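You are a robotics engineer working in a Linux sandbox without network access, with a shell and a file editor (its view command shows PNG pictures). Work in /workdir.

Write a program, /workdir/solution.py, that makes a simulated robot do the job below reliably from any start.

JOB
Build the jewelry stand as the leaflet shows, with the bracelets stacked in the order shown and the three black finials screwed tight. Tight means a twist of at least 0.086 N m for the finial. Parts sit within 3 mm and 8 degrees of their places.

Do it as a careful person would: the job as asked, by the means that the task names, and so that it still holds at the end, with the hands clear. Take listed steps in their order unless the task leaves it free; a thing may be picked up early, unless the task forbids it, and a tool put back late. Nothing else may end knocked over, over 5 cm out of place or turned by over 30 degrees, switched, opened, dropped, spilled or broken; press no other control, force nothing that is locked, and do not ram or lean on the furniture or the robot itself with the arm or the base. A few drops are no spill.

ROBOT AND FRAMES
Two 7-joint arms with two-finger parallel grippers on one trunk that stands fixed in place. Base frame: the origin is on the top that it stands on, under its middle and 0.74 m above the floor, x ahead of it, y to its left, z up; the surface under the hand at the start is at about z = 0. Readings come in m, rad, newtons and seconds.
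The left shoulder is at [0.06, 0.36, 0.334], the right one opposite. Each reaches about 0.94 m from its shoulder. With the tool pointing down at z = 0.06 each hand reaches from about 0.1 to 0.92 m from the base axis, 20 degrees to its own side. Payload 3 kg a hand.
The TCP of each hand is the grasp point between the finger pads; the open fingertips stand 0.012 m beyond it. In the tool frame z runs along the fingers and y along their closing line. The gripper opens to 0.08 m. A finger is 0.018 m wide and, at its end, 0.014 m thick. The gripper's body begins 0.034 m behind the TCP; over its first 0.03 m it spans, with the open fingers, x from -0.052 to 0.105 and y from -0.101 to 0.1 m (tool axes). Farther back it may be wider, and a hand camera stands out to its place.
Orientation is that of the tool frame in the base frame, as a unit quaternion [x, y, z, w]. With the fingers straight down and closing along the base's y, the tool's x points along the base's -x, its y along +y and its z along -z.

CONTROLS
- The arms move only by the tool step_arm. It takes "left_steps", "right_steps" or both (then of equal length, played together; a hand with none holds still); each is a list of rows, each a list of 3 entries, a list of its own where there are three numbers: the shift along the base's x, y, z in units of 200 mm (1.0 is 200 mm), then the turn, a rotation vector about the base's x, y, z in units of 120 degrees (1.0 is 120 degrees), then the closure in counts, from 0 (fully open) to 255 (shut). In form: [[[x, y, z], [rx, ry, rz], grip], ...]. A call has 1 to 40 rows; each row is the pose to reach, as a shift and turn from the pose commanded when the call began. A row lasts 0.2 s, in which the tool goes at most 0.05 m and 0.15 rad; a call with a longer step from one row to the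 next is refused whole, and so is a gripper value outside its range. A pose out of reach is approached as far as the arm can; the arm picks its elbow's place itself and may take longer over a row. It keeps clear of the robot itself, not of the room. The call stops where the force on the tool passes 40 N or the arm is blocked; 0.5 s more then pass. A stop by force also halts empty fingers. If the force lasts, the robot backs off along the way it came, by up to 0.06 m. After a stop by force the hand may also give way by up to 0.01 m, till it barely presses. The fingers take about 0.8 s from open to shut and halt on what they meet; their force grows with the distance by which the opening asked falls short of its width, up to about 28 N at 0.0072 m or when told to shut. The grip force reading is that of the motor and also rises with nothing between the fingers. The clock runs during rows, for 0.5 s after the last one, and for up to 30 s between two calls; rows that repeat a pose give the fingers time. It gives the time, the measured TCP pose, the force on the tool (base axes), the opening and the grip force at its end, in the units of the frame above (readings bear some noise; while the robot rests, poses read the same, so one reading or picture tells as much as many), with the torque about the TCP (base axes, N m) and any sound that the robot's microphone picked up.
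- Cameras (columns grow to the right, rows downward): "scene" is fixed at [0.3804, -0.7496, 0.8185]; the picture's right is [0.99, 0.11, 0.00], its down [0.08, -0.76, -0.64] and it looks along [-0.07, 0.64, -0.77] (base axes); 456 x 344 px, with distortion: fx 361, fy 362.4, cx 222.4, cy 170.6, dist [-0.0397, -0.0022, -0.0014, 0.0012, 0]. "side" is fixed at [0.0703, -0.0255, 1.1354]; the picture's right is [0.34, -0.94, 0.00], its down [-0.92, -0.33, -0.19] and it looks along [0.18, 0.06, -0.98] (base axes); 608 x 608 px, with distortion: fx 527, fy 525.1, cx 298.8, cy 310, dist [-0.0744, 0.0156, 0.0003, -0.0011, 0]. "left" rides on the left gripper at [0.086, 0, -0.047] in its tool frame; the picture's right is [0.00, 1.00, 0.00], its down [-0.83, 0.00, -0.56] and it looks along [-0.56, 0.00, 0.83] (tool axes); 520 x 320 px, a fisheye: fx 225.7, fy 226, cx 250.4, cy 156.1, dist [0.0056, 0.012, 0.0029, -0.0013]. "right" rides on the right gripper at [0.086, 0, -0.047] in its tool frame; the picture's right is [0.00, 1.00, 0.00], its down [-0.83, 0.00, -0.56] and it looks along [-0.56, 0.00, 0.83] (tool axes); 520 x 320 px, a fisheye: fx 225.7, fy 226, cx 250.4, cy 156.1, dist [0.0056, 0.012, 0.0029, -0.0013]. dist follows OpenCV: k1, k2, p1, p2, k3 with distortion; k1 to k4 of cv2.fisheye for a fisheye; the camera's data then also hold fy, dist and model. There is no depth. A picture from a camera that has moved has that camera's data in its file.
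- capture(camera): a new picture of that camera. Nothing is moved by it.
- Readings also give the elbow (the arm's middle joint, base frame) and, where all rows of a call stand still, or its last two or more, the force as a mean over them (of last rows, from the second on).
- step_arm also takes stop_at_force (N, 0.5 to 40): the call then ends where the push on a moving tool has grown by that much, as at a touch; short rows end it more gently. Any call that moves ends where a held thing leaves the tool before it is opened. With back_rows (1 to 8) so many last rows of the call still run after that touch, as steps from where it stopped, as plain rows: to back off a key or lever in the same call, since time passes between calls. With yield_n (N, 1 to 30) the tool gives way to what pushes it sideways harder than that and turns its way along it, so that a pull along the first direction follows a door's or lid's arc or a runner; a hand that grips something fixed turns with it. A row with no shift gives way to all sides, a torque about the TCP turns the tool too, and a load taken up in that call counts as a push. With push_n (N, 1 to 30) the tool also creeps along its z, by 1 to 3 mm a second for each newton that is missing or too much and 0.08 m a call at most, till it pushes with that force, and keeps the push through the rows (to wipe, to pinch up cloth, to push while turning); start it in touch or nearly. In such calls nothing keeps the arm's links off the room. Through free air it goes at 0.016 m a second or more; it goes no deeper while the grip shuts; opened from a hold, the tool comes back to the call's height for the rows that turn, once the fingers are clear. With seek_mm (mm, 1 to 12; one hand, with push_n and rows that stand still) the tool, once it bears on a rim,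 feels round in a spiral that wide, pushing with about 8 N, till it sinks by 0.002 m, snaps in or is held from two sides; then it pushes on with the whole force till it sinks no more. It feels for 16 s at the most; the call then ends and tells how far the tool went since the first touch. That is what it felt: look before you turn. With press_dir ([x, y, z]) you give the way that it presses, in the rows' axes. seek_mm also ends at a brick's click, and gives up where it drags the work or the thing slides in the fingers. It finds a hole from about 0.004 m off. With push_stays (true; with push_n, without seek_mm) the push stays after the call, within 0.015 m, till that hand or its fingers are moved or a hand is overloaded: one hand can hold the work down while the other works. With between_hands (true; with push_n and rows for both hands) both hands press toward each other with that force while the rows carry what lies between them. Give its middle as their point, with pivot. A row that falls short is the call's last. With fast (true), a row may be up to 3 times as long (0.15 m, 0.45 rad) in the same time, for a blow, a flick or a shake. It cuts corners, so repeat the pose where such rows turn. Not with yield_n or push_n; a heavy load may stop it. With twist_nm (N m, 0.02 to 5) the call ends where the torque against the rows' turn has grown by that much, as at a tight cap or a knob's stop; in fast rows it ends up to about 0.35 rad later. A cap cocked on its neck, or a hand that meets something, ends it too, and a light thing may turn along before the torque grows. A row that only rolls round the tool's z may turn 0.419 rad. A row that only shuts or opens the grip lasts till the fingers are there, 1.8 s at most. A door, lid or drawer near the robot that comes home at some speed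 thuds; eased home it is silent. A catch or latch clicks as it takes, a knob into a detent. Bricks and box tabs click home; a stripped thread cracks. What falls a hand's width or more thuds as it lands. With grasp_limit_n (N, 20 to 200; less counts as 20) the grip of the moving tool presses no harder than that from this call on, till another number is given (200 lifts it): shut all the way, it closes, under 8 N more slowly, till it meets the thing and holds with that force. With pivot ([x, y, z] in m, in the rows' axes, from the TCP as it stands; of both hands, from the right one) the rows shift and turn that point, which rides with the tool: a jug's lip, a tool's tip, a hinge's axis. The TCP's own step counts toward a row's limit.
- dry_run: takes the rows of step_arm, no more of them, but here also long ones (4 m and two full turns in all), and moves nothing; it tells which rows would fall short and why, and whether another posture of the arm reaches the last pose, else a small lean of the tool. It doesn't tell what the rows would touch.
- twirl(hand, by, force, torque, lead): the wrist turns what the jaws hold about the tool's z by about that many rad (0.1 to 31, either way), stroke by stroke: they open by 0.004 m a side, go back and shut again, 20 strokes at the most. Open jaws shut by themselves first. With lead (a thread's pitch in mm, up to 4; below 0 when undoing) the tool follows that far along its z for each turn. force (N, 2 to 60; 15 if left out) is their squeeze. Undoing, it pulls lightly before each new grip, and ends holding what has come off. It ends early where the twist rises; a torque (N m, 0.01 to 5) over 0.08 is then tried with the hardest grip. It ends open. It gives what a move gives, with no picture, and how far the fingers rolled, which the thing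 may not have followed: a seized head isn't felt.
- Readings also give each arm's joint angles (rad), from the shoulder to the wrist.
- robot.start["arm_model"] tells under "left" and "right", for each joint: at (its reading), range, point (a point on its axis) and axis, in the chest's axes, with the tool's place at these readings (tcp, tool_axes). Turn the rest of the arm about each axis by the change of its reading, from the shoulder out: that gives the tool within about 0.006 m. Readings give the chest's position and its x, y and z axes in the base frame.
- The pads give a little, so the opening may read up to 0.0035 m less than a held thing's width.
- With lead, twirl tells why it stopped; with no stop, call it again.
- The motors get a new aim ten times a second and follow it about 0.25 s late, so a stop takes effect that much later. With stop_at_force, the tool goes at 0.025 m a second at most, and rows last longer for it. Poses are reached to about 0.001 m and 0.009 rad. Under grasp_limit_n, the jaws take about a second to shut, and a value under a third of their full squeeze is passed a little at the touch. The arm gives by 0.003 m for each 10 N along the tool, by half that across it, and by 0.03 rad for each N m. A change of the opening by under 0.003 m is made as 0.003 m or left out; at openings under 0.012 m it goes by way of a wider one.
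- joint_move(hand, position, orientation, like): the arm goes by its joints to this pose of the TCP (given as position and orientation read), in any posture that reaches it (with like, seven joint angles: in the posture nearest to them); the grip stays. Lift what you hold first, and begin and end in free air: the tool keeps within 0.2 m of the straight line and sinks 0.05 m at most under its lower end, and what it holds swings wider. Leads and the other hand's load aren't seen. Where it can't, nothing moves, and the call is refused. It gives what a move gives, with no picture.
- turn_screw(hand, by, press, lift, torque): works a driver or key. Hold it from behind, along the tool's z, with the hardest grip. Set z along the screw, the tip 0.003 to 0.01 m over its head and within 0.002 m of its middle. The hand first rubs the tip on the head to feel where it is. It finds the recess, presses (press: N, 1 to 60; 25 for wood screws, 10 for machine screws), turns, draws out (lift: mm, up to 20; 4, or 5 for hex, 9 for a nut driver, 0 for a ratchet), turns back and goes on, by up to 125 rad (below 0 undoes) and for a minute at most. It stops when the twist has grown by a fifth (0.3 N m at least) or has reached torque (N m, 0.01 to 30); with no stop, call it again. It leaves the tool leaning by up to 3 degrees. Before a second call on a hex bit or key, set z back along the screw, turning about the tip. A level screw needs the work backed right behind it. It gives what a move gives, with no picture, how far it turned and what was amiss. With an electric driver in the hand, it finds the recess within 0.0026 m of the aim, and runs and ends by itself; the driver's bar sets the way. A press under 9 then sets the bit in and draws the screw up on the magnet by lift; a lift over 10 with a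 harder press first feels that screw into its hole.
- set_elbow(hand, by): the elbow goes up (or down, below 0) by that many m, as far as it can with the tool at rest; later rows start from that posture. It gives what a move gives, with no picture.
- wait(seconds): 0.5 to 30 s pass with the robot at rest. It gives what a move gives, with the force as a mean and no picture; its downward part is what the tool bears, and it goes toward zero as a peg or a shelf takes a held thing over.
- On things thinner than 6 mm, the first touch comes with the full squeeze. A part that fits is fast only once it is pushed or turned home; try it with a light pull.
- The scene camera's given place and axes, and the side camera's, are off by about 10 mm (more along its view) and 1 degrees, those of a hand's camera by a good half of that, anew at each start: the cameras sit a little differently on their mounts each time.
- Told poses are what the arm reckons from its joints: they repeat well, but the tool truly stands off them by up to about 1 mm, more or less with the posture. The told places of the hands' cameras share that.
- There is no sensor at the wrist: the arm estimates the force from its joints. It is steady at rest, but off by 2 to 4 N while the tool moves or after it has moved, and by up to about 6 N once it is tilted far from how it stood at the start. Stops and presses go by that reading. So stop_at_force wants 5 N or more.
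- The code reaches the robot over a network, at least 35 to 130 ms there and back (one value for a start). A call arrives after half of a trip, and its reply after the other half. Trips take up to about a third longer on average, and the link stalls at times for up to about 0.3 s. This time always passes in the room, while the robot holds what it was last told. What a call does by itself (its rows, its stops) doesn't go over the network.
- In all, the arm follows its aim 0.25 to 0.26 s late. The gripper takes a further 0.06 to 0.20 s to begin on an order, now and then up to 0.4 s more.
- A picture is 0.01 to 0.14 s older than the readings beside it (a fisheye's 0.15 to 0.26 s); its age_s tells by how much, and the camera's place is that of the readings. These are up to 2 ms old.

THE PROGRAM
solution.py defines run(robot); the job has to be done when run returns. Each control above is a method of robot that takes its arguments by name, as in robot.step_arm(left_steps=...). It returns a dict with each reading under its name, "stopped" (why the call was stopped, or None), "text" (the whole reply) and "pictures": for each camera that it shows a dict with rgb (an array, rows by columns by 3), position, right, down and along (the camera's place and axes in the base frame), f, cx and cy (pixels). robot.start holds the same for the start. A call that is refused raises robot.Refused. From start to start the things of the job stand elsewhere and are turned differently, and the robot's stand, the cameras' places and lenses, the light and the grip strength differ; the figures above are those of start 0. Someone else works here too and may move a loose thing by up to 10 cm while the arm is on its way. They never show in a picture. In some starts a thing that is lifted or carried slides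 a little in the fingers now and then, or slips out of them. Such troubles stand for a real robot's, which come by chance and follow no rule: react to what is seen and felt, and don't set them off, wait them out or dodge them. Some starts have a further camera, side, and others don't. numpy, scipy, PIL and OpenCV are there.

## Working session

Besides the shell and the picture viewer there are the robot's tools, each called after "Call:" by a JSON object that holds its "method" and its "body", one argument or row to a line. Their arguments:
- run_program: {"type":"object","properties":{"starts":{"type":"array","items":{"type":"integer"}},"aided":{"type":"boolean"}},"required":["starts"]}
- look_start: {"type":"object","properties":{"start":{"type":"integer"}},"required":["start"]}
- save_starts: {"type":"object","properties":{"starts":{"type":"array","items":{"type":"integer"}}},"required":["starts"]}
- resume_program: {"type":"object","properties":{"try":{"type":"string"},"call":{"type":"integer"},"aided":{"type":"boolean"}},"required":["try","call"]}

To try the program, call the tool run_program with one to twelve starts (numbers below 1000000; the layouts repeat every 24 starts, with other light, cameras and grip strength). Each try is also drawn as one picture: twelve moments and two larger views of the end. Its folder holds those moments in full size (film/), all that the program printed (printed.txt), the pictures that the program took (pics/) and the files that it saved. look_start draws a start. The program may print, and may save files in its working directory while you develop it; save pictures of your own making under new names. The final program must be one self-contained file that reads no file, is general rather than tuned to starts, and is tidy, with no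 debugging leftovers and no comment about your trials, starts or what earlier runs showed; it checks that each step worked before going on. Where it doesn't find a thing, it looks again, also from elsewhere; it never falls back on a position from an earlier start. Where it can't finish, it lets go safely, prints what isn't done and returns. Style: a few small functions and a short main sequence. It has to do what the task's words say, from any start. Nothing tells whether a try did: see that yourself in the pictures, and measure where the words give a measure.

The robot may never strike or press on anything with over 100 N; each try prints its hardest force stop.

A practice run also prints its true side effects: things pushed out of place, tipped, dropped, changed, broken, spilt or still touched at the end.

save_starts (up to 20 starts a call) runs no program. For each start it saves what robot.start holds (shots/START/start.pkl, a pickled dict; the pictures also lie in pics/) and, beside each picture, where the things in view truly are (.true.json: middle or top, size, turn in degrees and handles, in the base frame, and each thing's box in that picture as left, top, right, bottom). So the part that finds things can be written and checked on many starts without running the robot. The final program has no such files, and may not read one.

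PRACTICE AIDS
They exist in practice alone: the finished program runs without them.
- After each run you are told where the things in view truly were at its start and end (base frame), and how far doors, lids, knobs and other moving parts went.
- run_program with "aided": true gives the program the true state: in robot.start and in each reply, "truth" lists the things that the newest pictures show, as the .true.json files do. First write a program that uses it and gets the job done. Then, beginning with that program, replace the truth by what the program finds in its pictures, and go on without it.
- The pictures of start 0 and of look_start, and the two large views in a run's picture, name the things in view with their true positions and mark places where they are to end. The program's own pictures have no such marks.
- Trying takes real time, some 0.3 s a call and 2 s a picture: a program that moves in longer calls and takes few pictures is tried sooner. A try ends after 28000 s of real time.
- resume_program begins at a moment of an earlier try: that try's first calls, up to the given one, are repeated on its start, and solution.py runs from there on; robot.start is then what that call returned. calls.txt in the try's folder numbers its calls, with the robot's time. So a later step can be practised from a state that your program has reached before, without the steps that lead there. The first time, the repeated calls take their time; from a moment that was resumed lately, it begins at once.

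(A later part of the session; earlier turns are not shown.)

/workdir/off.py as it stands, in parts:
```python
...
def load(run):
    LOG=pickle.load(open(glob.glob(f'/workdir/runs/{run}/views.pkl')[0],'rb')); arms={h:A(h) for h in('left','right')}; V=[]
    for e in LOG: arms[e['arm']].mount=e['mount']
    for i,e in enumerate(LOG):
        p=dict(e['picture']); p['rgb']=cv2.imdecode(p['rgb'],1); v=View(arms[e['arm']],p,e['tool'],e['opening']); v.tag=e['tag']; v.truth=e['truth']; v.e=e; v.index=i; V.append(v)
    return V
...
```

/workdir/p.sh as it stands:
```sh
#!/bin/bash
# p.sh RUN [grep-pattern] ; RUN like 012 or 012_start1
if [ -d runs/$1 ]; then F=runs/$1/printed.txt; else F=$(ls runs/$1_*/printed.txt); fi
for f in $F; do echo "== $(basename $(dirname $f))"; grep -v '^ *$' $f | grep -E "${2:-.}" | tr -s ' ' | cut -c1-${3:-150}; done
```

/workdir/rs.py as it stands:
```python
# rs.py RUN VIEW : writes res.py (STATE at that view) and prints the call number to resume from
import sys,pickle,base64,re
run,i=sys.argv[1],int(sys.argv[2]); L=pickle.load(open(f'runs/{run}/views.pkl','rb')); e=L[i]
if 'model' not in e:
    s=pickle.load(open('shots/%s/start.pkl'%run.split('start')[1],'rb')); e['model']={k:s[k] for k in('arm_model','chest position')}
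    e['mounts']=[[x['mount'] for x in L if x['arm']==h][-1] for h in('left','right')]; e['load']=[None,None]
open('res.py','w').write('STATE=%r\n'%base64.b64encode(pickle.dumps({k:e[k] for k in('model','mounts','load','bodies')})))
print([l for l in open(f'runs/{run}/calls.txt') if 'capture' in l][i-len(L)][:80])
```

```bash
cd /workdir; ./p.sh 029_start9 . 230 | grep -n -A45 '^red bracelet' | cut -c1-260 | head -70; ./p.sh 029_start15 '##' 230
```

```text
49:red bracelet right [ 198.39 -402.73 11.47]
50- settle v46 fit 0.68 lean 7.7 off flat 5.7 [ 198.61 -402.43 13.58]
51- hover v48 sure 0.47 pitch 44
52- gripped [-0.07 0.31 -0.26 0.32 0.36 -0.1 ] [-0.1 -0.8 -0.5] 0.0756 False
53- hold v49 fit 0.68 alt 0.62 w 75.6 [-0.62 0.1 0.52 -0.04 -0.1 -0.04] 
54- hold v50 fit 0.70 alt 0.64 w 75.6 [-0.67 0.08 0.61 -0. -0.2 0. ] 
55- set down [ 383.91 -500.52 12.38] lean 8 -0.8235831318069639
56:red bracelet right [ 383.91 -500.52 8. ]
57- settle v51 fit 0.61 lean 0.7 off flat 1.2 [ 383.49 -500.3 8.76]
58- hover v53 sure 0.26 pitch 12
59- gripped [ 0.37 -0.29 -0.3 0.26 0.18 0.01] [-1.2 -0.5 0.6] 0.076 True
60- hold v54 fit 0.76 alt 0.71 w 76.0 [ 0.65 0.19 -1.07 0.18 -0.38 0.04] 
61- hold v55 fit 0.79 alt 0.73 w 76.0 [ 0.71 -0.04 -1.06 -0.02 -0.49 -0.02] 
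62- carrier fit 0.73 [1.28 0.24 0.01] v55
63- peck left -0.4 [-2.5 0.4 -0.8] [ 0.38 -0.4 -0.39 0.06 0.35 0.14]
64- carrier fit 0.81 [ 1.21 -0.07 0.04] v57
65- seated v57 sure 0.28 [ 0.3 -0.64 0.16 0.29 -0.13 1.08] bracelet(320,38,32 y-124 t0)
66-yellow bracelet left [ 264.16 -269.09 14.01]
67- settle v58 fit 0.81 lean 0.7 off flat 0.8 [ 264.7 -268.86 14.35]
68- hover v60 sure 0.52 pitch 0
69- gripped [ 0.04 -0.02 -0.4 0.07 -0.35 0.38] [ 1.9 -1. 2.1] 0.0762 True
70- hold v61 fit 0.83 alt 0.77 w 76.2 [ 0.55 0.59 -0.74 0.16 -0.41 0. ] 
71- hold v62 fit 0.82 alt 0.76 w 76.2 [ 0.52 0.54 -0.78 0.11 -0.52 -0.01] 
72- carrier fit 0.60 [ 0.83 0.64 -0.4 ] v62
73- peck left 0.4 [-0.5 -3.5 -0.6] [-0.42 0.41 0.44 0.18 -0.44 0.22]
74- carrier fit 0.69 [ 0.42 0.51 -0.52] v64
75- seated v64 sure 0.33 [-1.04 0.79 0.27 -0.14 -0.2 0.34] bracelet(319,38,48 y1 t0)
76-teal bracelet right [ 401.22 -342.18 14.97]
77- settle v65 fit 0.65 lean 1.0 off flat 1.4 [ 401.4 -343.62 14.78]
78- hover v67 sure 0.30 pitch 12
79- gripped [-0.16 -0.44 0.7 -0.01 0.02 -0.3 ] [-1.7 -0.4 0.1] 0.076 True
80- hold v68 fit 0.75 alt 0.70 w 76.0 [ 0.81 0. -1.27 -0. -0.17 -0. ] 
81- hold v69 fit 0.79 alt 0.73 w 76.0 [ 0.66 0.08 -1.14 0.13 -0.52 -0. ] 
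82- carrier fit 0.79 [ 1.23 0.1 -0.41] v69
83- peck left 2.2 [-1.7 0.4 0.2] [ 0.14 0.83 2.21 0.54 -0.3 -0.08]
84- carrier fit 0.84 [ 1.43 0.15 -0.21] v71
85- seated v71 sure 0.34 [-2.17 -3.61 0.51 0.71 -0.42 0.11] column(320,38,60 y-39 t0) bracelet(318,35,64 y27 t0)
86-tall post left [439.85 204.64 111. ]
87- hover v74 sure 0.31 pitch 0
88- gripped [ 0.5 -0.06 0.19 0.12 0.23 -0.2 ] [ 0.5 -1.8 0.4] 0.012 True
89- hold v75 fit 0.64 alt 0.53 w 12.0 [-1.1 0.17 0.19 0.22 0.42 0.01] 
90- hold v76 fit 0.84 alt 0.78 w 12.0 [ 0.05 0.01 -0.29 0.27 0.41 0.03] 
91- carrier fit 0.86 [-0. -0.12 -0.27] v76
92- peck left -1.0 [-0.8 -1.8 0.9] [ 0.73 0.41 -0.99 -0.1 -0.01 -0.05]
93- carrier fit 0.83 [-0.67 -0.2 -0.43] v78
94- seated v78 sure 0.23 [ 0.33 0.17 -0.46 -0.1 -0.18 -1.15] post(394,40,129 y90 t0)
95-medium post left [439.53 259.64 91. ]
96- hover v81 sure 0.22 pitch 22
97- gripped [ 0.32 -0.52 0.08 -0.05 0.15 0.07] [ 1.7 -1.2 1.2] 0.012 True
98- hold v82 fit 0.70 alt 0.53 w 12.0 [-0.13 0.69 0.12 -0.06 0.61 -0.01] 
99- hold v83 fit 0.67 alt 0.59 w 12.0 [-1.2 0.2 0.31 0.09 0.53 -0.04] 
100- carrier fit 0.68 [-0.84 0.2 -0.24] v83
101- peck left 19.4 [ 1.5 -2.2 -0.3] [-0.14 -0.4 19.36 -0.09 0.36 0.1 ]
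== 029_start15
 ## right step_arm t139 v24 right joints allow a turn about the tool's z of: [2.793, -4.538] | stops so far: 1, the hardest at 40 N | stopped in row 15 (right hand): the force on the tool passed its limit at 40 N (the readings are
 ## right step_arm t140 v24 right joints allow a turn about the tool's z of: [2.793, -4.538] | stops so far: 1, the hardest at 40 N
 ## right step_arm t141 v24 right joints allow a turn about the tool's z of: [2.094, -4.538] | stops so far: 1, the hardest at 40 N
 ## right wait t142 v24 stops so far: 1, the hardest at 40 N
 ## right joint_move t144 v25 stops so far: 1, the hardest at 40 N
 ## right joint_move t147 v25 stops so far: 1, the hardest at 40 N
 ## left joint_move t150 v25 stops so far: 1, the hardest at 40 N
 ## left wait t151 v25 stops so far: 1, the hardest at 40 N
 ## left step_arm t152 v26 left joints allow a turn about the tool's z of: [3.665, -2.269] | stops so far: 1, the hardest at 40 N
 ## left wait t153 v26 stops so far: 1, the hardest at 40 N
 ## left step_arm t156 v27 left joints allow a turn about the tool's z of: [3.665, -2.269] | stops so far: 1, the hardest at 40 N
 ## left joint_move t157 v27 stops so far: 1, the hardest at 40 N
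 ## left joint_move t160 v27 stops so far: 1, the hardest at 40 N
 ## left wait t161 v27 stops so far: 1, the hardest at 40 N
 ## left step_arm t164 v28 left joints allow a turn about the tool's z of: [2.793, -4.363] | stops so far: 1, the hardest at 40 N
 ## left step_arm t165 v28 left joints allow a turn about the tool's z of: [2.793, -4.363] | stops so far: 1, the hardest at 40 N
 ## left step_arm t168 v28 left joints allow a turn about the tool's z of: [2.443, -4.363] | stops so far: 1, the hardest at 40 N
 ## left wait t169 v28 stops so far: 1, the hardest at 40 N
 ## left joint_move t172 v29 stops so far: 1, the hardest at 40 N
 ## left joint_move t173 v29 stops so far: 1, the hardest at 40 N
 ## left step_arm t174 v29 left joints allow a turn about the tool's z of: [4.189, -2.618] | stops so far: 1, the hardest at 40 N
 ## left wait t175 v29 stops so far: 1, the hardest at 40 N
 ## left step_arm t177 v30 left joints allow a turn about the tool's z of: [4.363, -2.618] | stops so far: 1, the hardest at 40 N
 ## left wait t178 v30 stops so far: 1, the hardest at 40 N
 ## left step_arm t180 v31 left joints allow a turn about the tool's z of: [4.363, -2.618] | stops so far: 1, the hardest at 40 N
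 ## left step_arm t181 v31 left joints allow a turn about the tool's z of: [4.363, -2.618] | stops so far: 1, the hardest at 40 N
 ## left step_arm t185 v31 left joints allow a turn about the tool's z of: [4.363, -2.618] | stops so far: 1, the hardest at 40 N | stopped in row 16 (left hand): the force on the tool changed by as much as was asked; the commande
 ## left step_arm t186 v31 left joints allow a turn about the tool's z of: [4.363, -2.618] | stops so far: 1, the hardest at 40 N
 ## left step_arm t187 v31 left joints allow a turn about the tool's z of: [4.363, -2.618] | stops so far: 1, the hardest at 40 N
 ## left wait t188 v31 stops so far: 1, the hardest at 40 N
 ## left joint_move t190 v32 stops so far: 1, the hardest at 40 N
 ## left joint_move t193 v32 stops so far: 1, the hardest at 40 N
 ## right joint_move t195 v32 stops so far: 1, the hardest at 40 N
 ## right step_arm t196 v32 right joints allow a turn about the tool's z of: [2.967, -3.665] | stops so far: 1, the hardest at 40 N
 ## right wait t197 v32 stops so far: 1, the hardest at 40 N
 ## right step_arm t198 v33 right joints allow a turn about the tool's z of: [2.094, -4.538] | stops so far: 1, the hardest at 40 N
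 ## right wait t200 v33 stops so far: 1, the hardest at 40 N
 ## right step_arm t202 v34 right joints allow a turn about the tool's z of: [2.094, -4.538] | stops so far: 1, the hardest at 40 N
 ## right joint_move t206 v34 stops so far: 1, the hardest at 40 N
 ## right wait t208 v34 stops so far: 1, the hardest at 40 N
 ## right step_arm t211 v35 right joints allow a turn about the tool's z of: [5.76, -1.571] | stops so far: 1, the hardest at 40 N
 ## right step_arm t212 v35 right joints allow a turn about the tool's z of: [5.76, -1.571] | stops so far: 1, the hardest at 40 N
 ## right step_arm t215 v35 right joints allow a turn about the tool's z of: [4.887, -0.698] | stops so far: 1, the hardest at 40 N
 ## right wait t216 v35 stops so far: 1, the hardest at 40 N
 ## right joint_move t221 v36 stops so far: 1, the hardest at 40 N
 ## right step_arm t222 v36 right joints allow a turn about the tool's z of: [2.793, -4.363] | stops so far: 1, the hardest at 40 N
 ## right wait t224 v36 stops so far: 1, the hardest at 40 N
 ## right step_arm t225 v37 right joints allow a turn about the tool's z of: [2.967, -4.189] | stops so far: 1, the hardest at 40 N
 ## right wait t226 v37 stops so far: 1, the hardest at 40 N
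 ## right step_arm t228 v38 right joints allow a turn about the tool's z of: [2.793, -4.363] | stops so far: 1, the hardest at 40 N
 ## right step_arm t229 v38 right joints allow a turn about the tool's z of: [2.793, -4.363] | stops so far: 1, the hardest at 40 N
 ## right step_arm t234 v38 right joints allow a turn about the tool's z of: [2.793, -4.363] | stops so far: 1, the hardest at 40 N | stopped in row 22 (right hand): the force on the tool changed by as much as was asked; the comma
 ## right step_arm t235 v38 right joints allow a turn about the tool's z of: [2.793, -4.363] | stops so far: 1, the hardest at 40 N
 ## right step_arm t237 v38 right joints allow a turn about the tool's z of: [2.269, -4.363] | stops so far: 1, the hardest at 40 N
 ## right wait t238 v38 stops so far: 1, the hardest at 40 N
 ## right joint_move t240 v39 stops so far: 1, the hardest at 40 N
 ## right joint_move t242 v39 stops so far: 1, the hardest at 40 N
 ## right step_arm t243 v39 right joints allow a turn about the tool's z of: [2.967, -4.363] | stops so far: 1, the hardest at 40 N
 ## right wait t244 v39 stops so far: 1, the hardest at 40 N
 ## right step_arm t245 v40 right joints allow a turn about the tool's z of: [2.618, -4.538] | stops so far: 1, the hardest at 40 N
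 ## right wait t246 v40 stops so far: 1, the hardest at 40 N
 ## right step_arm t249 v41 right joints allow a turn about the tool's z of: [2.618, -4.538] | stops so far: 1, the hardest at 40 N
 ## right joint_move t250 v41 stops so far: 1, the hardest at 40 N
 ## right wait t251 v41 stops so far: 1, the hardest at 40 N
 ## right step_arm t255 v42 right joints allow a turn about the tool's z of: [2.269, -5.061] | stops so far: 1, the hardest at 40 N
 ## right step_arm t257 v42 right joints allow a turn about the tool's z of: [2.269, -5.061] | stops so far: 1, the hardest at 40 N
 ## right step_arm t259 v42 right joints allow a turn about the tool's z of: [2.269, -4.887] | stops so far: 1, the hardest at 40 N
 ## right wait t260 v42 stops so far: 1, the hardest at 40 N
 ## right joint_move t263 v43 stops so far: 1, the hardest at 40 N
 ## right joint_move t264 v43 stops so far: 1, the hardest at 40 N
 ## right step_arm t265 v43 right joints allow a turn about the tool's z of: [2.967, -4.538] | stops so far: 1, the hardest at 40 N
 ## right wait t266 v43 stops so far: 1, the hardest at 40 N
 ## right step_arm t268 v44 right joints allow a turn about the tool's z of: [3.142, -4.363] | stops so far: 1, the hardest at 40 N
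 ## right wait t269 v44 stops so far: 1, the hardest at 40 N
 ## right step_arm t271 v45 right joints allow a turn about the tool's z of: [3.142, -4.363] | stops so far: 1, the hardest at 40 N
 ## right step_arm t272 v45 right joints allow a turn about the tool's z of: [3.142, -4.363] | stops so far: 1, the hardest at 40 N
 ## right step_arm t275 v45 right joints allow a turn about the tool's z of: [2.967, -4.363] | stops so far: 1, the hardest at 40 N | stopped in row 11 (right hand): the force on the tool changed by as much as was asked; the comma
 ## right step_arm t276 v45 right joints allow a turn about the tool's z of: [2.967, -4.363] | stops so far: 1, the hardest at 40 N
 ## right step_arm t277 v45 right joints allow a turn about the tool's z of: [2.269, -4.363] | stops so far: 1, the hardest at 40 N
 ## right wait t278 v45 stops so far: 1, the hardest at 40 N
 ## right joint_move t282 v46 stops so far: 1, the hardest at 40 N
 ## right step_arm t283 v46 right joints allow a turn about the tool's z of: [2.094, -3.491] | stops so far: 1, the hardest at 40 N
 ## right wait t284 v46 stops so far: 1, the hardest at 40 N
 ## right step_arm t285 v47 right joints allow a turn about the tool's z of: [1.92, -3.665] | stops so far: 1, the hardest at 40 N
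 ## right wait t286 v47 stops so far: 1, the hardest at 40 N
 ## right step_arm t288 v48 right joints allow a turn about the tool's z of: [1.92, -3.665] | stops so far: 1, the hardest at 40 N
 ## right joint_move t289 v48 stops so far: 1, the hardest at 40 N
 ## right wait t290 v48 stops so far: 1, the hardest at 40 N
 ## right step_arm t294 v49 right joints allow a turn about the tool's z of: [2.967, -3.84] | stops so far: 1, the hardest at 40 N
 ## right step_arm t295 v49 right joints allow a turn about the tool's z of: [2.967, -3.84] | stops so far: 1, the hardest at 40 N
 ## right step_arm t298 v49 right joints allow a turn about the tool's z of: [2.094, -3.665] | stops so far: 1, the hardest at 40 N
 ## right wait t299 v49 stops so far: 1, the hardest at 40 N
 ## right joint_move t306 v50 stops so far: 1, the hardest at 40 N
 ## right wait t307 v50 stops so far: 1, the hardest at 40 N
 ## right step_arm t312 v51 right joints allow a turn about the tool's z of: [3.142, -3.84] | stops so far: 1, the hardest at 40 N | stopped in row 21 (right hand): the force on the tool changed by as much as was asked; the comman
 ## right step_arm t313 v51 right joints allow a turn about the tool's z of: [3.142, -3.84] | stops so far: 1, the hardest at 40 N
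 ## right step_arm t315 v51 right joints allow a turn about the tool's z of: [2.443, -3.491] | stops so far: 1, the hardest at 40 N
 ## right joint_move t319 v51 stops so far: 1, the hardest at 40 N
 ## right wait t320 v51 stops so far: 1, the hardest at 40 N
 ## right step_arm t321 v52 right joints allow a turn about the tool's z of: [1.92, -3.665] | stops so far: 1, the hardest at 40 N
 ## right wait t322 v52 stops so far: 1, the hardest at 40 N
 ## right step_arm t326 v53 right joints allow a turn about the tool's z of: [1.92, -3.665] | stops so far: 1, the hardest at 40 N
 ## right joint_move t329 v53 stops so far: 1, the hardest at 40 N
 ## right wait t330 v53 stops so far: 1, the hardest at 40 N
 ## right step_arm t334 v54 right joints allow a turn about the tool's z of: [1.047, -6.283] | stops so far: 1, the hardest at 40 N
 ## right step_arm t335 v54 right joints allow a turn about the tool's z of: [1.047, -6.283] | stops so far: 1, the hardest at 40 N
 ## right step_arm t338 v54 right joints allow a turn about the tool's z of: [0.349, -5.585] | stops so far: 1, the hardest at 40 N
 ## right wait t339 v54 stops so far: 1, the hardest at 40 N
 ## right joint_move t343 v55 stops so far: 1, the hardest at 40 N
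 ## right step_arm t344 v55 right joints allow a turn about the tool's z of: [2.094, -4.363] | stops so far: 1, the hardest at 40 N
 ## right wait t345 v55 stops so far: 1, the hardest at 40 N
 ## right step_arm t347 v56 right joints allow a turn about the tool's z of: [2.269, -3.665] | stops so far: 1, the hardest at 40 N
 ## right wait t348 v56 stops so far: 1, the hardest at 40 N
 ## right step_arm t350 v57 right joints allow a turn about the tool's z of: [2.269, -4.363] | stops so far: 1, the hardest at 40 N
 ## right step_arm t353 v57 right joints allow a turn about the tool's z of: [2.793, -4.363] | stops so far: 1, the hardest at 40 N
< truncated lines 170-681 >
...arm t1483 v172 left joints allow a turn about the tool's z of: [3.491, -2.269] | stops so far: 1, the hardest at 40 N
 ## left joint_move t1484 v172 stops so far: 1, the hardest at 40 N
 ## left wait t1485 v172 stops so far: 1, the hardest at 40 N
 ## left step_arm t1488 v173 left joints allow a turn about the tool's z of: [3.665, -2.967] | stops so far: 1, the hardest at 40 N
 ## left step_arm t1489 v173 left joints allow a turn about the tool's z of: [3.665, -2.967] | stops so far: 1, the hardest at 40 N
 ## left step_arm t1492 v173 left joints allow a turn about the tool's z of: [3.491, -2.094] | stops so far: 1, the hardest at 40 N
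 ## left wait t1493 v173 stops so far: 1, the hardest at 40 N
 ## left joint_move t1496 v174 stops so far: 1, the hardest at 40 N
 ## left joint_move t1498 v174 stops so far: 1, the hardest at 40 N
 ## left step_arm t1499 v174 left joints allow a turn about the tool's z of: [3.316, -2.443] | stops so far: 1, the hardest at 40 N
 ## left wait t1500 v174 stops so far: 1, the hardest at 40 N
 ## left step_arm t1502 v175 left joints allow a turn about the tool's z of: [3.316, -2.269] | stops so far: 1, the hardest at 40 N
 ## left wait t1503 v175 stops so far: 1, the hardest at 40 N
 ## left step_arm t1505 v176 left joints allow a turn about the tool's z of: [3.316, -2.443] | stops so far: 1, the hardest at 40 N | stopped in row 6 (left hand): the force on the tool changed by as much as was asked; the command
 ## left step_arm t1506 v176 left joints allow a turn about the tool's z of: [3.316, -2.443] | stops so far: 1, the hardest at 40 N
 ## left step_arm t1509 v176 left joints allow a turn about the tool's z of: [3.316, -2.443] | stops so far: 1, the hardest at 40 N | stopped in row 8 (left hand): the force on the tool changed by as much as was asked; the command
 ## left step_arm t1510 v176 left joints allow a turn about the tool's z of: [3.316, -2.443] | stops so far: 1, the hardest at 40 N
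 ## left step_arm t1511 v176 left joints allow a turn about the tool's z of: [3.316, -2.443] | stops so far: 1, the hardest at 40 N
 ## left step_arm t1514 v176 left joints allow a turn about the tool's z of: [3.316, -2.443] | stops so far: 1, the hardest at 40 N | stopped in row 13 (left hand): the force on the tool changed by as much as was asked; the comman
 ## left step_arm t1515 v176 left joints allow a turn about the tool's z of: [3.316, -2.443] | stops so far: 1, the hardest at 40 N
 ## left step_arm t1517 v176 left joints allow a turn about the tool's z of: [2.793, -2.793] | stops so far: 1, the hardest at 40 N
 ## left step_arm t1524 v176 left joints allow a turn about the tool's z of: [2.793, -2.793] | stops so far: 1, the hardest at 40 N
 ## left step_arm t1525 v176 left joints allow a turn about the tool's z of: [2.793, -2.793] | stops so far: 1, the hardest at 40 N
 ## left step_arm t1531 v176 left joints allow a turn about the tool's z of: [2.793, -2.793] | stops so far: 1, the hardest at 40 N
 ## left step_arm t1532 v176 left joints allow a turn about the tool's z of: [2.793, -2.793] | stops so far: 1, the hardest at 40 N
 ## left step_arm t1539 v176 left joints allow a turn about the tool's z of: [2.793, -2.793] | stops so far: 1, the hardest at 40 N
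 ## left step_arm t1540 v176 left joints allow a turn about the tool's z of: [2.793, -2.793] | stops so far: 1, the hardest at 40 N
 ## left step_arm t1546 v176 left joints allow a turn about the tool's z of: [2.793, -2.793] | stops so far: 1, the hardest at 40 N
 ## left step_arm t1547 v176 left joints allow a turn about the tool's z of: [2.793, -2.793] | stops so far: 1, the hardest at 40 N
 ## left step_arm t1554 v176 left joints allow a turn about the tool's z of: [2.793, -2.793] | stops so far: 1, the hardest at 40 N
 ## left step_arm t1555 v176 left joints allow a turn about the tool's z of: [2.793, -2.793] | stops so far: 1, the hardest at 40 N
 ## left step_arm t1562 v176 left joints allow a turn about the tool's z of: [2.793, -2.793] | stops so far: 1, the hardest at 40 N
 ## left step_arm t1562 v176 left joints allow a turn about the tool's z of: [2.793, -2.793] | stops so far: 1, the hardest at 40 N
 ## left step_arm t1569 v176 left joints allow a turn about the tool's z of: [2.793, -2.793] | stops so far: 1, the hardest at 40 N
 ## left step_arm t1570 v176 left joints allow a turn about the tool's z of: [2.793, -2.793] | stops so far: 1, the hardest at 40 N
 ## left step_arm t1576 v176 left joints allow a turn about the tool's z of: [2.793, -2.793] | stops so far: 1, the hardest at 40 N
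 ## left step_arm t1577 v176 left joints allow a turn about the tool's z of: [2.793, -2.793] | stops so far: 1, the hardest at 40 N
 ## left step_arm t1584 v176 left joints allow a turn about the tool's z of: [2.793, -2.793] | stops so far: 1, the hardest at 40 N
 ## left step_arm t1585 v176 left joints allow a turn about the tool's z of: [2.793, -2.793] | stops so far: 1, the hardest at 40 N
 ## left step_arm t1591 v176 left joints allow a turn about the tool's z of: [2.793, -2.793] | stops so far: 1, the hardest at 40 N
 ## left step_arm t1592 v176 left joints allow a turn about the tool's z of: [2.793, -2.793] | stops so far: 1, the hardest at 40 N
 ## left step_arm t1598 v176 left joints allow a turn about the tool's z of: [2.793, -2.793] | stops so far: 1, the hardest at 40 N
 ## left step_arm t1600 v176 left joints allow a turn about the tool's z of: [2.793, -2.793] | stops so far: 1, the hardest at 40 N
 ## left step_arm t1606 v176 left joints allow a turn about the tool's z of: [2.793, -2.793] | stops so far: 1, the hardest at 40 N
 ## left step_arm t1607 v176 left joints allow a turn about the tool's z of: [2.793, -2.793] | stops so far: 1, the hardest at 40 N
 ## left step_arm t1614 v176 left joints allow a turn about the tool's z of: [2.793, -2.793] | stops so far: 1, the hardest at 40 N
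 ## left step_arm t1615 v176 left joints allow a turn about the tool's z of: [2.793, -2.793] | stops so far: 1, the hardest at 40 N
 ## left step_arm t1622 v176 left joints allow a turn about the tool's z of: [2.793, -2.793] | stops so far: 1, the hardest at 40 N
 ## left step_arm t1623 v176 left joints allow a turn about the tool's z of: [2.793, -2.793] | stops so far: 1, the hardest at 40 N
 ## left step_arm t1629 v176 left joints allow a turn about the tool's z of: [2.793, -2.793] | stops so far: 1, the hardest at 40 N
 ## left step_arm t1630 v176 left joints allow a turn about the tool's z of: [2.793, -2.793] | stops so far: 1, the hardest at 40 N
 ## left step_arm t1636 v176 left joints allow a turn about the tool's z of: [2.793, -2.793] | stops so far: 1, the hardest at 40 N
 ## left step_arm t1637 v176 left joints allow a turn about the tool's z of: [2.793, -2.793] | stops so far: 1, the hardest at 40 N
 ## left step_arm t1644 v176 left joints allow a turn about the tool's z of: [2.793, -2.793] | stops so far: 1, the hardest at 40 N
 ## left step_arm t1645 v176 left joints allow a turn about the tool's z of: [2.793, -2.793] | stops so far: 1, the hardest at 40 N
 ## left step_arm t1652 v176 left joints allow a turn about the tool's z of: [2.793, -2.793] | stops so far: 1, the hardest at 40 N
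 ## left step_arm t1652 v176 left joints allow a turn about the tool's z of: [2.793, -2.793] | stops so far: 1, the hardest at 40 N
 ## left step_arm t1659 v176 left joints allow a turn about the tool's z of: [2.793, -2.793] | stops so far: 1, the hardest at 40 N
 ## left step_arm t1660 v176 left joints allow a turn about the tool's z of: [2.793, -2.793] | stops so far: 1, the hardest at 40 N
 ## left step_arm t1666 v176 left joints allow a turn about the tool's z of: [2.793, -2.793] | stops so far: 1, the hardest at 40 N
 ## left step_arm t1667 v176 left joints allow a turn about the tool's z of: [2.793, -2.793] | stops so far: 1, the hardest at 40 N
 ## left step_arm t1673 v176 left joints allow a turn about the tool's z of: [2.793, -2.793] | stops so far: 1, the hardest at 40 N
 ## left step_arm t1675 v176 left joints allow a turn about the tool's z of: [2.793, -2.793] | stops so far: 1, the hardest at 40 N
 ## left step_arm t1681 v176 left joints allow a turn about the tool's z of: [2.793, -2.793] | stops so far: 1, the hardest at 40 N
 ## left step_arm t1682 v176 left joints allow a turn about the tool's z of: [2.793, -2.793] | stops so far: 1, the hardest at 40 N
 ## left step_arm t1689 v176 left joints allow a turn about the tool's z of: [2.793, -2.793] | stops so far: 1, the hardest at 40 N
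 ## left step_arm t1690 v176 left joints allow a turn about the tool's z of: [2.793, -2.793] | stops so far: 1, the hardest at 40 N
 ## left step_arm t1696 v176 left joints allow a turn about the tool's z of: [2.793, -2.793] | stops so far: 1, the hardest at 40 N
 ## left step_arm t1697 v176 left joints allow a turn about the tool's z of: [2.793, -2.793] | stops so far: 1, the hardest at 40 N
 ## left step_arm t1704 v176 left joints allow a turn about the tool's z of: [2.793, -2.793] | stops so far: 1, the hardest at 40 N
 ## left step_arm t1705 v176 left joints allow a turn about the tool's z of: [2.793, -2.793] | stops so far: 1, the hardest at 40 N
 ## left step_arm t1708 v176 left joints allow a turn about the tool's z of: [3.491, -2.094] | stops so far: 1, the hardest at 40 N
 ## left step_arm t1708 v176 left joints allow a turn about the tool's z of: [3.491, -2.269] | stops so far: 1, the hardest at 40 N
 ## left step_arm t1710 v176 left joints allow a turn about the tool's z of: [3.491, -2.269] | stops so far: 1, the hardest at 40 N
 ## left step_arm t1712 v176 left joints allow a turn about the tool's z of: [3.142, -2.443] | stops so far: 1, the hardest at 40 N | stopped in row 9 (left hand): the torque grew by the amount asked; the commanded pose is now the
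0.40* ## left step_arm t1714 v176 left joints allow a turn about the tool's z of: [3.142, -2.443] | stops so far: 1, the hardest at 40 N
 ## left step_arm t1715 v176 left joints allow a turn about the tool's z of: [3.491, -2.094] | stops so far: 1, the hardest at 40 N
 ## left step_arm t1716 v176 left joints allow a turn about the tool's z of: [3.491, -2.269] | stops so far: 1, the hardest at 40 N
 ## left step_arm t1717 v176 left joints allow a turn about the tool's z of: [3.491, -2.269] | stops so far: 1, the hardest at 40 N
 ## left step_arm t1718 v176 left joints allow a turn about the tool's z of: [3.491, -2.269] | stops so far: 1, the hardest at 40 N | stopped in row 3 (left hand): the torque grew by the amount asked; the commanded pose is now the
 ## left step_arm t1719 v176 left joints allow a turn about the tool's z of: [3.491, -2.269] | stops so far: 1, the hardest at 40 N
 ## left step_arm t1720 v176 left joints allow a turn about the tool's z of: [3.316, -2.443] | stops so far: 1, the hardest at 40 N
 ## left wait t1721 v176 stops so far: 1, the hardest at 40 N
 ## left step_arm t1722 v177 left joints allow a turn about the tool's z of: [3.491, -2.269] | stops so far: 1, the hardest at 40 N
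 ## left step_arm t1723 v177 left joints allow a turn about the tool's z of: [3.491, -2.269] | stops so far: 1, the hardest at 40 N
 ## left step_arm t1725 v177 left joints allow a turn about the tool's z of: [3.142, -2.618] | stops so far: 1, the hardest at 40 N
 ## left step_arm t1726 v177 left joints allow a turn about the tool's z of: [3.142, -2.618] | stops so far: 1, the hardest at 40 N
 ## left step_arm t1728 v177 left joints allow a turn about the tool's z of: [3.491, -2.269] | stops so far: 1, the hardest at 40 N
 ## left step_arm t1729 v177 left joints allow a turn about the tool's z of: [3.491, -2.269] | stops so far: 1, the hardest at 40 N
 ## left step_arm t1731 v177 left joints allow a turn about the tool's z of: [3.142, -2.618] | stops so far: 1, the hardest at 40 N
 ## left step_arm t1732 v177 left joints allow a turn about the tool's z of: [3.142, -2.618] | stops so far: 1, the hardest at 40 N
 ## left step_arm t1733 v177 left joints allow a turn about the tool's z of: [3.316, -2.443] | stops so far: 1, the hardest at 40 N
 ## left wait t1734 v177 stops so far: 1, the hardest at 40 N
 ## left step_arm t1736 v178 left joints allow a turn about the tool's z of: [3.316, -2.443] | stops so far: 1, the hardest at 40 N
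 ## left joint_move t1739 v178 stops so far: 1, the hardest at 40 N
 ## right step_arm t1740 v178 right joints allow a turn about the tool's z of: [3.491, -5.061] | stops so far: 1, the hardest at 40 N
 ## right joint_move t1742 v178 stops so far: 1, the hardest at 40 N
 ## right step_arm t1746 v178 right joints allow a turn about the tool's z of: [3.142, -2.618] | stops so far: 1, the hardest at 40 N
 ## right step_arm t1747 v178 right joints allow a turn about the tool's z of: [3.142, -2.618] | stops so far: 1, the hardest at 40 N
 ## right step_arm t1748 v178 right joints allow a turn about the tool's z of: [3.142, -2.618] | stops so far: 1, the hardest at 40 N
 ## right step_arm t1750 v178 right joints allow a turn about the tool's z of: [3.316, -3.316] | stops so far: 1, the hardest at 40 N
 ## right step_arm t1751 v178 right joints allow a turn about the tool's z of: [3.316, -3.316] | stops so far: 1, the hardest at 40 N
 ## right joint_move t1753 v178 stops so far: 1, the hardest at 40 N
 ## right step_arm t1757 v178 right joints allow a turn about the tool's z of: [2.967, -2.793] | stops so far: 1, the hardest at 40 N
 ## right step_arm t1758 v178 right joints allow a turn about the tool's z of: [2.967, -2.793] | stops so far: 1, the hardest at 40 N
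 ## right step_arm t1759 v178 right joints allow a turn about the tool's z of: [2.967, -2.793] | stops so far: 1, the hardest at 40 N
 ## right step_arm t1761 v178 right joints allow a turn about the tool's z of: [3.665, -2.793] | stops so far: 1, the hardest at 40 N
 ## right joint_move t1764 v178 stops so far: 1, the hardest at 40 N
 ## left step_arm t1765 v178 left joints allow a turn about the tool's z of: [5.061, -3.491] | stops so far: 1, the hardest at 40 N
 ## left joint_move t1768 v178 stops so far: 1, the hardest at 40 N
 ## left step_arm t1771 v178 left joints allow a turn about the tool's z of: [2.793, -2.793] | stops so far: 1, the hardest at 40 N
 ## left step_arm t1772 v178 left joints allow a turn about the tool's z of: [2.793, -2.793] | stops so far: 1, the hardest at 40 N
 ## left step_arm t1774 v178 left joints allow a turn about the tool's z of: [2.793, -2.793] | stops so far: 1, the hardest at 40 N
 ## left step_arm t1775 v178 left joints allow a turn about the tool's z of: [2.793, -2.793] | stops so far: 1, the hardest at 40 N
 ## left step_arm t1776 v178 left joints allow a turn about the tool's z of: [2.793, -2.793] | stops so far: 1, the hardest at 40 N
 ## right step_arm t1777 v178 right joints allow a turn about the tool's z of: [3.491, -5.061] | stops so far: 1, the hardest at 40 N
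 ## left joint_move t1780 v178 stops so far: 1, the hardest at 40 N
```

```bash
cd /workdir; cat src/10_shapes.py | sed -n 85,150p; cat dev.py
```

```text
                 [lathed(section), round_rim(31.7, 0), round_rim(31.7, 16)], step=3, fused=True)


def post_shape(length):
    return Shape("brass", [block(12, 12, 0, length - 19), block(8, 8, length - 19, length - 9.5),
                           lathed([(2.6, length - 9.5), (2.6, length)], angles=np.arange(12) * np.pi / 6)])


ROUND = 24
MAT_TOP, MARBLE_TOP = 6, 18
SOCKETS = {"tall": (-90, 48), "medium": (0, 48), "short": (90, 48)}
POST_LENGTHS = {"tall": 210, "medium": 170, "short": 130}
COLUMN_PEG, CONE_PEGS, RECESS = (-88, -26), [(-12, -32), (36, -32)], (98, -28)
BRACELET_ORDER = ["red", "yellow", "teal"]
HOLDER_SLOTS = [(85, 200), (85, 255), (85, 310)]

SLAB = Shape("marble", [block(276, 140, 0, MARBLE_TOP)], step=4)
FITTINGS = ([block(21, 21, MARBLE_TOP, 40, *at) for at in SOCKETS.values()]
            + [lathed([(6, MARBLE_TOP), (6, 34.5)], *COLUMN_PEG)]
            + [lathed([(4, MARBLE_TOP), (4, 28)], *at) for at in CONE_PEGS])
BASE = Shape("marble", [block(276, 140, 0, MARBLE_TOP)] + FITTINGS, step=2.5,
             rims=[square_rim(13, 40, *at) for at in SOCKETS.values()] + [round_rim(28.3, MARBLE_TOP, *RECESS)])
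COLUMN = Shape("purple", [lathed([(27, 0), (27, 58), (24.7, 66), (20.3, 70), (15, 72)])], step=3)
CONE = Shape("pink", [lathed([(14, 0), (14, 14), (4.1, 56), (2, 58)])])
CUP = Shape("brass", [lathed([(25.8, 0), (27, 1.2), (27, 18)])], [round_rim(23.4, 18)], step=2.5)
BRACELETS = {colour: bracelet_shape(colour) for colour in BRACELET_ORDER}
POSTS = {size: post_shape(length) for size, length in POST_LENGTHS.items()}
BAR = Shape("brass", [block(18, 18, 0, 10)] + [block(47, 9.4, 0, 10, x) for x in (-32.5, 32.5)]
            + [block(6, 9.4, 10, 18, x) for x in (-53, 53)], [square_rim(9.4, 10)])
FINIAL = Shape("black", [lathed([(11.9, 0), (11.9, 13.5), (10, 18.5), (6.8, 21.5), (3.5, 23)])])

# The work place, drawn from the middle of the mat: post holder, two rails and the walls.
MAT = Shape("mat", [block(280, 800, 0, MAT_TOP)], step=4)
RACKS = Shape("wood", [block(33, 148, MAT_TOP, 24, 85, 255)]
              + [block(130, 8, MAT_TOP, 14, -50, y) for y in (205, 275)], step=2)
WALLS = Shape("wall", [block(1000, 10, 0, 900, -100, 650), block(10, 1300, 0, 900, 370)], step=12)
LEAFLET = Shape("marble", [[(x, y, z) for x, z in ((0, 5), (3, 3), (145, 265), (148, 263)) for y in (-210, 210)]],
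                step=4)

# The robot's fixed parts: the feet of its arms and the camera mast between them.
FEET = Shape("robot", [lathed([(74, 0), (74, 30), (58, 140), (58, 260)], 60, y)
                       + block(170, 170, 0, 30, -10, y) for y in (-360, 360)]
             + [lathed([(50, 0), (50, 60)], 30), block(130, 50, 60, 130, 20),
                block(60, 60, 130, 131, 0) + block(60, 60, 900, 901, -250)], step=6)
FINGER = Shape("robot", [block(21, 17, -7, 13.5, 0, 7), block(21, 12, -8, -7, 0, 10) + block(24, 25, -36, -20, 0, 15)])
PALM = Shape("robot", [block(50, 210, -35, -33) + block(66, 210, -100, -60)], step=10)


@dataclass(eq=False)
class Body:
    shape: Shape
    pose: np.ndarray

    @property
    def middle(self):
        return carried(self.pose, self.shape.middle)

    @property
    def skin(self):
        return carried(self.pose, self.shape.skin)

    def hides(self, eye, points):
        back = inv(self.pose)
        return self.shape.hides(carried(back, eye), carried(back, points))


# ---- dev wrapper: saves views, logs calls
import pickle,time,traceback
np.set_printoptions(precision=2,suppress=True,linewidth=170)
LOG=[]; TAG=['']; TRUTH=[None]
def _look(self):
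    self.call("wait", seconds=0.5); r=self.robot.capture(camera=self.name); p=r["pictures"][self.name]
    TRUTH[0]=r.get('truth')
    q=dict(p); q['rgb']=cv2.imencode('.png',np.uint8(p['rgb']))[1]
    LOG.append(dict(arm=self.name,picture=q,tool=self.tool,opening=self.opening,mount=self.mount,tag=TAG[0],truth=r.get('truth'),hold=self.hold,mounts=[a.mount for a in B[0].arms],model=MODEL[0],load=[(B[0].loose.index(a.load),a.hold,a.gripped,0,a.hover) if a.load in B[0].loose else None for a in B[0].arms],joints=[a.joints for a in B[0].arms],bodies=[(getattr(getattr(b,'kind',0),'name','base' if b.shape is BASE else 'mat' if b.shape is MAT else 'leaflet'),b.pose,b in B[0].fitted) for b in [B[0].mat,B[0].base]+B[0].leaflets+B[0].loose+B[0].fitted if b]))
    v=View(self,p,self.tool,self.opening); v.index=len(LOG)-1
    return v
Arm.look=_look; B=[]
_init=Bench.__init__
MODEL=[0]
def _i(self,robot): MODEL[0]={k:robot.start[k] for k in('arm_model','chest position')}; _init(self,robot); B.append(self)
Bench.__init__=_i
_call=Arm.call
def _c(self,control,**k):
    r=_call(self,control,**k); t=said(r)
    if any(w in t for w in('thud','crack','sound','heard','out of reach','left the','40 N','blocked','slip')): print('  ##',self.name,control,'t%.0f v%d'%(r['time_s'],len(LOG)),t)
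    return r
Arm.call=_c
def wrap(main):
    def run(robot):
        t=time.time()
        try: main(robot)
        except Exception: print(traceback.format_exc())
        pickle.dump(LOG,open('views.pkl','wb')); print('real %.0f s cpu %.0f s views %d'%(time.time()-t,time.process_time(),len(LOG))); print(' '*3000)
    return run
def restore(robot):
    """rebuild the bench from STATE (see rs.py)"""
    import base64
    e=pickle.loads(base64.b64decode(STATE)); st=dict(robot.wait(seconds=0.5)); st.update(e['model'])
    st['pictures']={h:dict(right=X,down=Y,along=Z,position=X) for h in('left','right')}
    class R: pass
    r=R(); r.start=st; b=Bench(r)
    for a,m in zip(b.arms,e['mounts']): a.robot=robot; a.mount=m; a.closure=int(255*(1-min(1,a.opening/WIDE)))
    for n,pose,f in e['bodies']:
        if n=='mat': b.mat=Body(MAT,pose)
        elif n=='leaflet': b.leaflets.append(Body(LEAFLET,pose))
        elif n=='base': b.base=Body(BASE,pose)
        else: (b.fitted if f else b.loose).append(Part(KINDS[n],pose))
    for a,l in zip(b.arms,e['load']):
        if l: a.load=b.loose[l[0]]; a.hold,a.gripped,a.pinch,a.hover=l[1:]; a.closure=255
    return b
def said(r): return ' | '.join(l for l in r['text'].split('\n') if not l.startswith(('left_','right_','time_s','chest')))[:400]
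def tr(f=lambda t:True):
    T=TRUTH[0] or []; T=T if isinstance(T,list) else T['things']
    return ' '.join('%s(%d,%d,%d y%d t%d)'%(t['name'].split()[-1],*np.round(np.array(t['centre'])*1000),t['yaw'],t['tilt']) for t in T if f(t))
```

```bash
cd /workdir; sed -i "s/'left the','40 N'/'left the','passed its limit'/" dev.py; cat v.py; cat pk.py | head -30; python3 - <<'E'
import pickle,numpy as np
L=pickle.load(open('runs/029_start9/views.pkl','rb'))
for i in range(62,80):
    e=L[i]; print(i,e['arm'],np.round(e['tool'][:3,3]*1000,1),np.round(e['tool'][:3,1],2),[(t['name'][:12],np.round(np.array(t['centre'])*1000,1).tolist(),t['tilt']) for t in e['truth'] or [] if 'bracelet' in t['name']])
E
grep -n -B12 -m1 'passed its limit' runs/029_start15/printed.txt | cut -c1-330
```

```text
# v.py RUN i,j,k [k=zoom] : montage of logged views with the believed bodies
from off import *
from PIL import Image
V=load(sys.argv[1]); I=list(map(int,sys.argv[2].split(','))); mode=sys.argv[3] if len(sys.argv)>3 else 'full'; ims=[]
for i in I:
    v=V[i]; b=benchof(V[min(i+1,len(V)-1)] if 'next' in mode else v); P=b.loose+b.fitted
    if 'full' in mode: im=overlay(v,[] if 'bare' in mode else P+[b.base],2); im=cv2.resize(im,(780,480),interpolation=cv2.INTER_AREA)
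    else:
        name=sys.argv[4] if len(sys.argv)>4 else ''
        p=min([p for p in P if name in p.kind.name],key=lambda p:norm(p.skin-place(v.tool)).min()); im=overlay(v,[] if 'bare' in mode else P+[b.base],6,p)
    cv2.putText(im,str(i),(3,16),0,.6,(255,255,0),2); ims.append(im)
w=2 if 'full' in mode else 4
while len(ims)>w and len(ims)%w: ims.append(0*ims[0])
Image.fromarray(np.vstack([np.hstack(ims[i:i+w]) for i in range(0,len(ims),w)])).save('/tmp/a.png')
# pk.py RUN a b kind : truth of the load at views a..b vs belief
from h1 import *
V=load(sys.argv[1])
for v in V[int(sys.argv[2]):int(sys.argv[3])+1]:
    ld=v.e['load'][v.e['arm']=='right']
    if not ld: continue
    p=benchof(v).loose[ld[0]]
    print(v.index,'belief',p.middle/MM,'lean %.0f'%(lean(p.pose)/DEG),' '.join('%s(%d,%d,%d y%d t%d)'%(t['name'].split()[-1],*np.round(np.array(t['centre'])*1000),t['yaw'],t['tilt']) for t in things(v) if norm((np.array(t['centre'])-p.middle)[:2])<.025))
62 left [333.9  50.4 147.9] [0.7  0.72 0.01] [('bracelet col', [321.0, 38.0, 60.0], 0), ('resin bracel', [320.0, 38.0, 32.0], 0), ('resin bracel', [333.0, 51.0, 135.0], 1), ('resin bracel', [401.0, -343.0, 14.0], 0)]
63 left [306.1  23.8 147.2] [0.7  0.72 0.01] [('bracelet col', [321.0, 38.0, 60.0], 0), ('resin bracel', [320.0, 38.0, 32.0], 0), ('resin bracel', [306.0, 24.0, 134.0], 1), ('resin bracel', [401.0, -343.0, 14.0], 0)]
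64 left [319.9  37.3 157.8] [0.7  0.72 0.01] [('bracelet col', [321.0, 38.0, 60.0], 0), ('resin bracel', [320.0, 38.0, 32.0], 0), ('resin bracel', [319.0, 38.0, 48.0], 0), ('resin bracel', [401.0, -343.0, 14.0], 0)]
65 right [ 397.1 -394.6   91. ] [-0.05  1.   -0.  ] [('bracelet col', [321.0, 38.0, 60.0], 0), ('resin bracel', [320.0, 38.0, 32.0], 0), ('resin bracel', [319.0, 38.0, 48.0], 0), ('resin bracel', [401.0, -343.0, 14.0], 0)]
66 right [ 391.8 -295.3   90.6] [-0.05  1.   -0.  ] [('bracelet col', [321.0, 38.0, 60.0], 0), ('resin bracel', [320.0, 38.0, 32.0], 0), ('resin bracel', [319.0, 38.0, 48.0], 0), ('resin bracel', [401.0, -343.0, 14.0], 0)]
67 right [ 401.9 -343.4   81.7] [0.22 0.98 0.  ] [('bracelet col', [321.0, 38.0, 60.0], 0), ('resin bracel', [320.0, 38.0, 32.0], 0), ('resin bracel', [319.0, 38.0, 48.0], 0), ('resin bracel', [401.0, -343.0, 14.0], 0)]
68 right [ 401.3 -343.4   81.2] [0.22 0.98 0.  ] [('bracelet col', [321.0, 38.0, 60.0], 0), ('resin bracel', [320.0, 38.0, 32.0], 0), ('resin bracel', [319.0, 38.0, 48.0], 0), ('resin bracel', [401.0, -343.0, 67.0], 0)]
69 right [303.   48.1 163.9] [-0.87  0.49  0.  ] [('bracelet col', [321.0, 38.0, 60.0], 0), ('resin bracel', [320.0, 38.0, 32.0], 0), ('resin bracel', [319.0, 38.0, 48.0], 0), ('resin bracel', [302.0, 49.0, 150.0], 0)]
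70 right [336.6  28.7 164.2] [-0.87  0.49  0.  ] [('bracelet col', [321.0, 38.0, 60.0], 0), ('resin bracel', [320.0, 38.0, 32.0], 0), ('resin bracel', [319.0, 38.0, 48.0], 0), ('resin bracel', [336.0, 29.0, 150.0], 0)]
71 right [321.4  38.1 174. ] [-0.87  0.49  0.  ] [('bracelet col', [320.0, 38.0, 60.0], 0), ('resin bracel', [320.0, 38.0, 32.0], 0), ('resin bracel', [321.0, 36.0, 48.0], 0), ('resin bracel', [318.0, 35.0, 64.0], 0)]
72 left [342.8 187.1 311.6] [0.38 0.93 0.  ] [('bracelet col', [320.0, 38.0, 60.0], 0), ('resin bracel', [320.0, 38.0, 32.0], 0), ('resin bracel', [321.0, 36.0, 48.0], 0), ('resin bracel', [318.0, 35.0, 64.0], 0)]
73 left [380.4 279.1 311.7] [0.38 0.93 0.  ] [('bracelet col', [320.0, 38.0, 60.0], 0), ('resin bracel', [320.0, 38.0, 32.0], 0), ('resin bracel', [321.0, 36.0, 48.0], 0), ('resin bracel', [318.0, 35.0, 64.0], 0)]
74 left [440.4 204.9 239.4] [-0.05 -1.    0.  ] [('bracelet col', [320.0, 38.0, 60.0], 0), ('resin bracel', [320.0, 38.0, 32.0], 0), ('resin bracel', [321.0, 36.0, 48.0], 0), ('resin bracel', [318.0, 35.0, 64.0], 0)]
75 left [440.1 205.5 239.7] [-0.05 -1.   -0.  ] [('bracelet col', [320.0, 38.0, 60.0], 0), ('resin bracel', [320.0, 38.0, 32.0], 0), ('resin bracel', [321.0, 36.0, 48.0], 0), ('resin bracel', [318.0, 35.0, 64.0], 0)]
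76 left [391.2  59.  241.9] [-0.01  1.   -0.  ] [('bracelet col', [320.0, 38.0, 60.0], 0), ('resin bracel', [320.0, 38.0, 32.0], 0), ('resin bracel', [321.0, 36.0, 48.0], 0), ('resin bracel', [318.0, 35.0, 64.0], 0)]
77 left [391.3  20.  240.4] [-0.01  1.   -0.  ] [('bracelet col', [320.0, 38.0, 60.0], 0), ('resin bracel', [320.0, 38.0, 32.0], 0), ('resin bracel', [321.0, 36.0, 48.0], 0), ('resin bracel', [318.0, 35.0, 64.0], 0)]
78 left [392.4  40.2 251.1] [-0.01  1.   -0.  ] [('bracelet col', [320.0, 38.0, 60.0], 0), ('resin bracel', [320.0, 38.0, 32.0], 0), ('resin bracel', [321.0, 36.0, 48.0], 0), ('resin bracel', [318.0, 35.0, 64.0], 0)]
79 left [364.2 224.1 262.8] [ 0.25  0.97 -0.  ] [('bracelet col', [320.0, 38.0, 60.0], 0), ('resin bracel', [320.0, 38.0, 32.0], 0), ('resin bracel', [321.0, 36.0, 48.0], 0), ('resin bracel', [318.0, 35.0, 64.0], 0)]
1-calibrated left 0.8213528306757966 [ 77.96   4.16 -36.09] [346.25 -49.73  25.76] 0.07954676432420991
2-calibrated right 0.8252443645895418 [ 87.59  -5.82 -48.17] [346.01 -50.17  25.79] 0.03301141450961242
3-leaflet 0.85 [161.97 -12.09  -0.34  -0.    -0.34   1.03]
4-  stock
5-cone right [447.15   5.66  35.15]
6-  settle v18 fit 0.87 lean 0.4 off flat 1.0 [447.01   4.73  35.92]
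7-  hover v20 sure 0.59 pitch -0
8-  gripped [ 0.26  0.12  0.6  -0.    0.   -0.03] [1.1 0.1 2. ] 0.026 True
9-  hold v21 fit 0.78 alt 0.73 w 26.0 [ 0.01  0.26 -1.23  0.27 -0.13 -0.  ] 
10-  hold v22 fit 0.74 alt 0.68 w 26.0 [ 0.22  0.16 -1.14  0.45 -0.14 -0.  ] 
11-  carrier fit 0.72 [0.6  0.15 0.75] v22
12:  ## right step_arm t139 v24 right joints allow a turn about the tool's z of: [2.793, -4.538] | stops so far: 1, the hardest at 40 N | stopped in row 15 (right hand): the force on the tool passed its limit at 40 N (the readings are from after the stop); the commanded pose is now the measured one
```

```bash
cd /workdir; grep -v '##' runs/029_start15/printed.txt | sed -n 10,22p | cut -c1-200; sed -n 75,86p src/10_shapes.py; grep -n 'right' runs/029_start15/calls.txt | sed -n 1,3p | cut -c1-200; awk '$0 ~ /t ?=? ?13[0-9]/' runs/029_start15/calls.txt | head; head -5 runs/029_start15/calls.txt
```

```text
  hold v22 fit 0.74 alt 0.68 w 26.0 [ 0.22  0.16 -1.14  0.45 -0.14 -0.  ] 
  carrier fit 0.72 [0.6  0.15 0.75] v22
  peck left 1.1 [2.  0.3 0.6] [-0.36 -0.    1.09  0.05  0.05  0.12]
  carrier fit 0.81 [0.55 0.04 0.58] v24
  seated v24 sure 0.59 [-0.3   0.25  0.48 -0.4   0.52  0.05] cone(314,-38,53 y-94 t0)
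cone left [454.81  57.73  35.15]
  settle v25 fit 0.94 lean 0.2 off flat 0.6 [454.96  57.77  35.53]
  hover v27 sure 0.57 pitch 12
  gripped [ 0.11  0.25  0.2   0.09 -0.13 -0.29] [1.6 0.3 1.8] 0.0266 True
  hold v28 fit 0.93 alt 0.87 w 26.3 [ 0.57  0.39 -0.98 -0.04 -0.01 -0.01] 
  hold v29 fit 0.90 alt 0.84 w 26.3 [ 0.65  0.42 -0.96 -0.04 -0.04 -0.01] 
  carrier fit 0.73 [0.38 0.81 0.62] v29
  peck left 0.6 [0.7 1.  3.2] [ 0.29 -0.06  0.62  0.1  -0.12 -0.27]
    return block(width, width, z, z + 0.02, x, y)


def round_rim(radius, z, x=0, y=0):
    return lathed([(radius, z), (radius, z + 0.02)], x, y)


def bracelet_shape(colour):
    section = [(31.7, 0), (37.6, 0), (38.4, 0.9), (38.4, 15.1), (37.6, 16), (31.7, 16)]
    return Shape(colour, [lathed(section, angles=np.array([k, k + 1]) * np.pi / 16) for k in range(32)],
                 [lathed(section), round_rim(31.7, 0), round_rim(31.7, 16)], step=3, fused=True)

1 1.3 s step_arm
2 2.9 s step_arm
3 4.0 s step_arm
4 5.8 s step_arm
5 6.9 s wait
```

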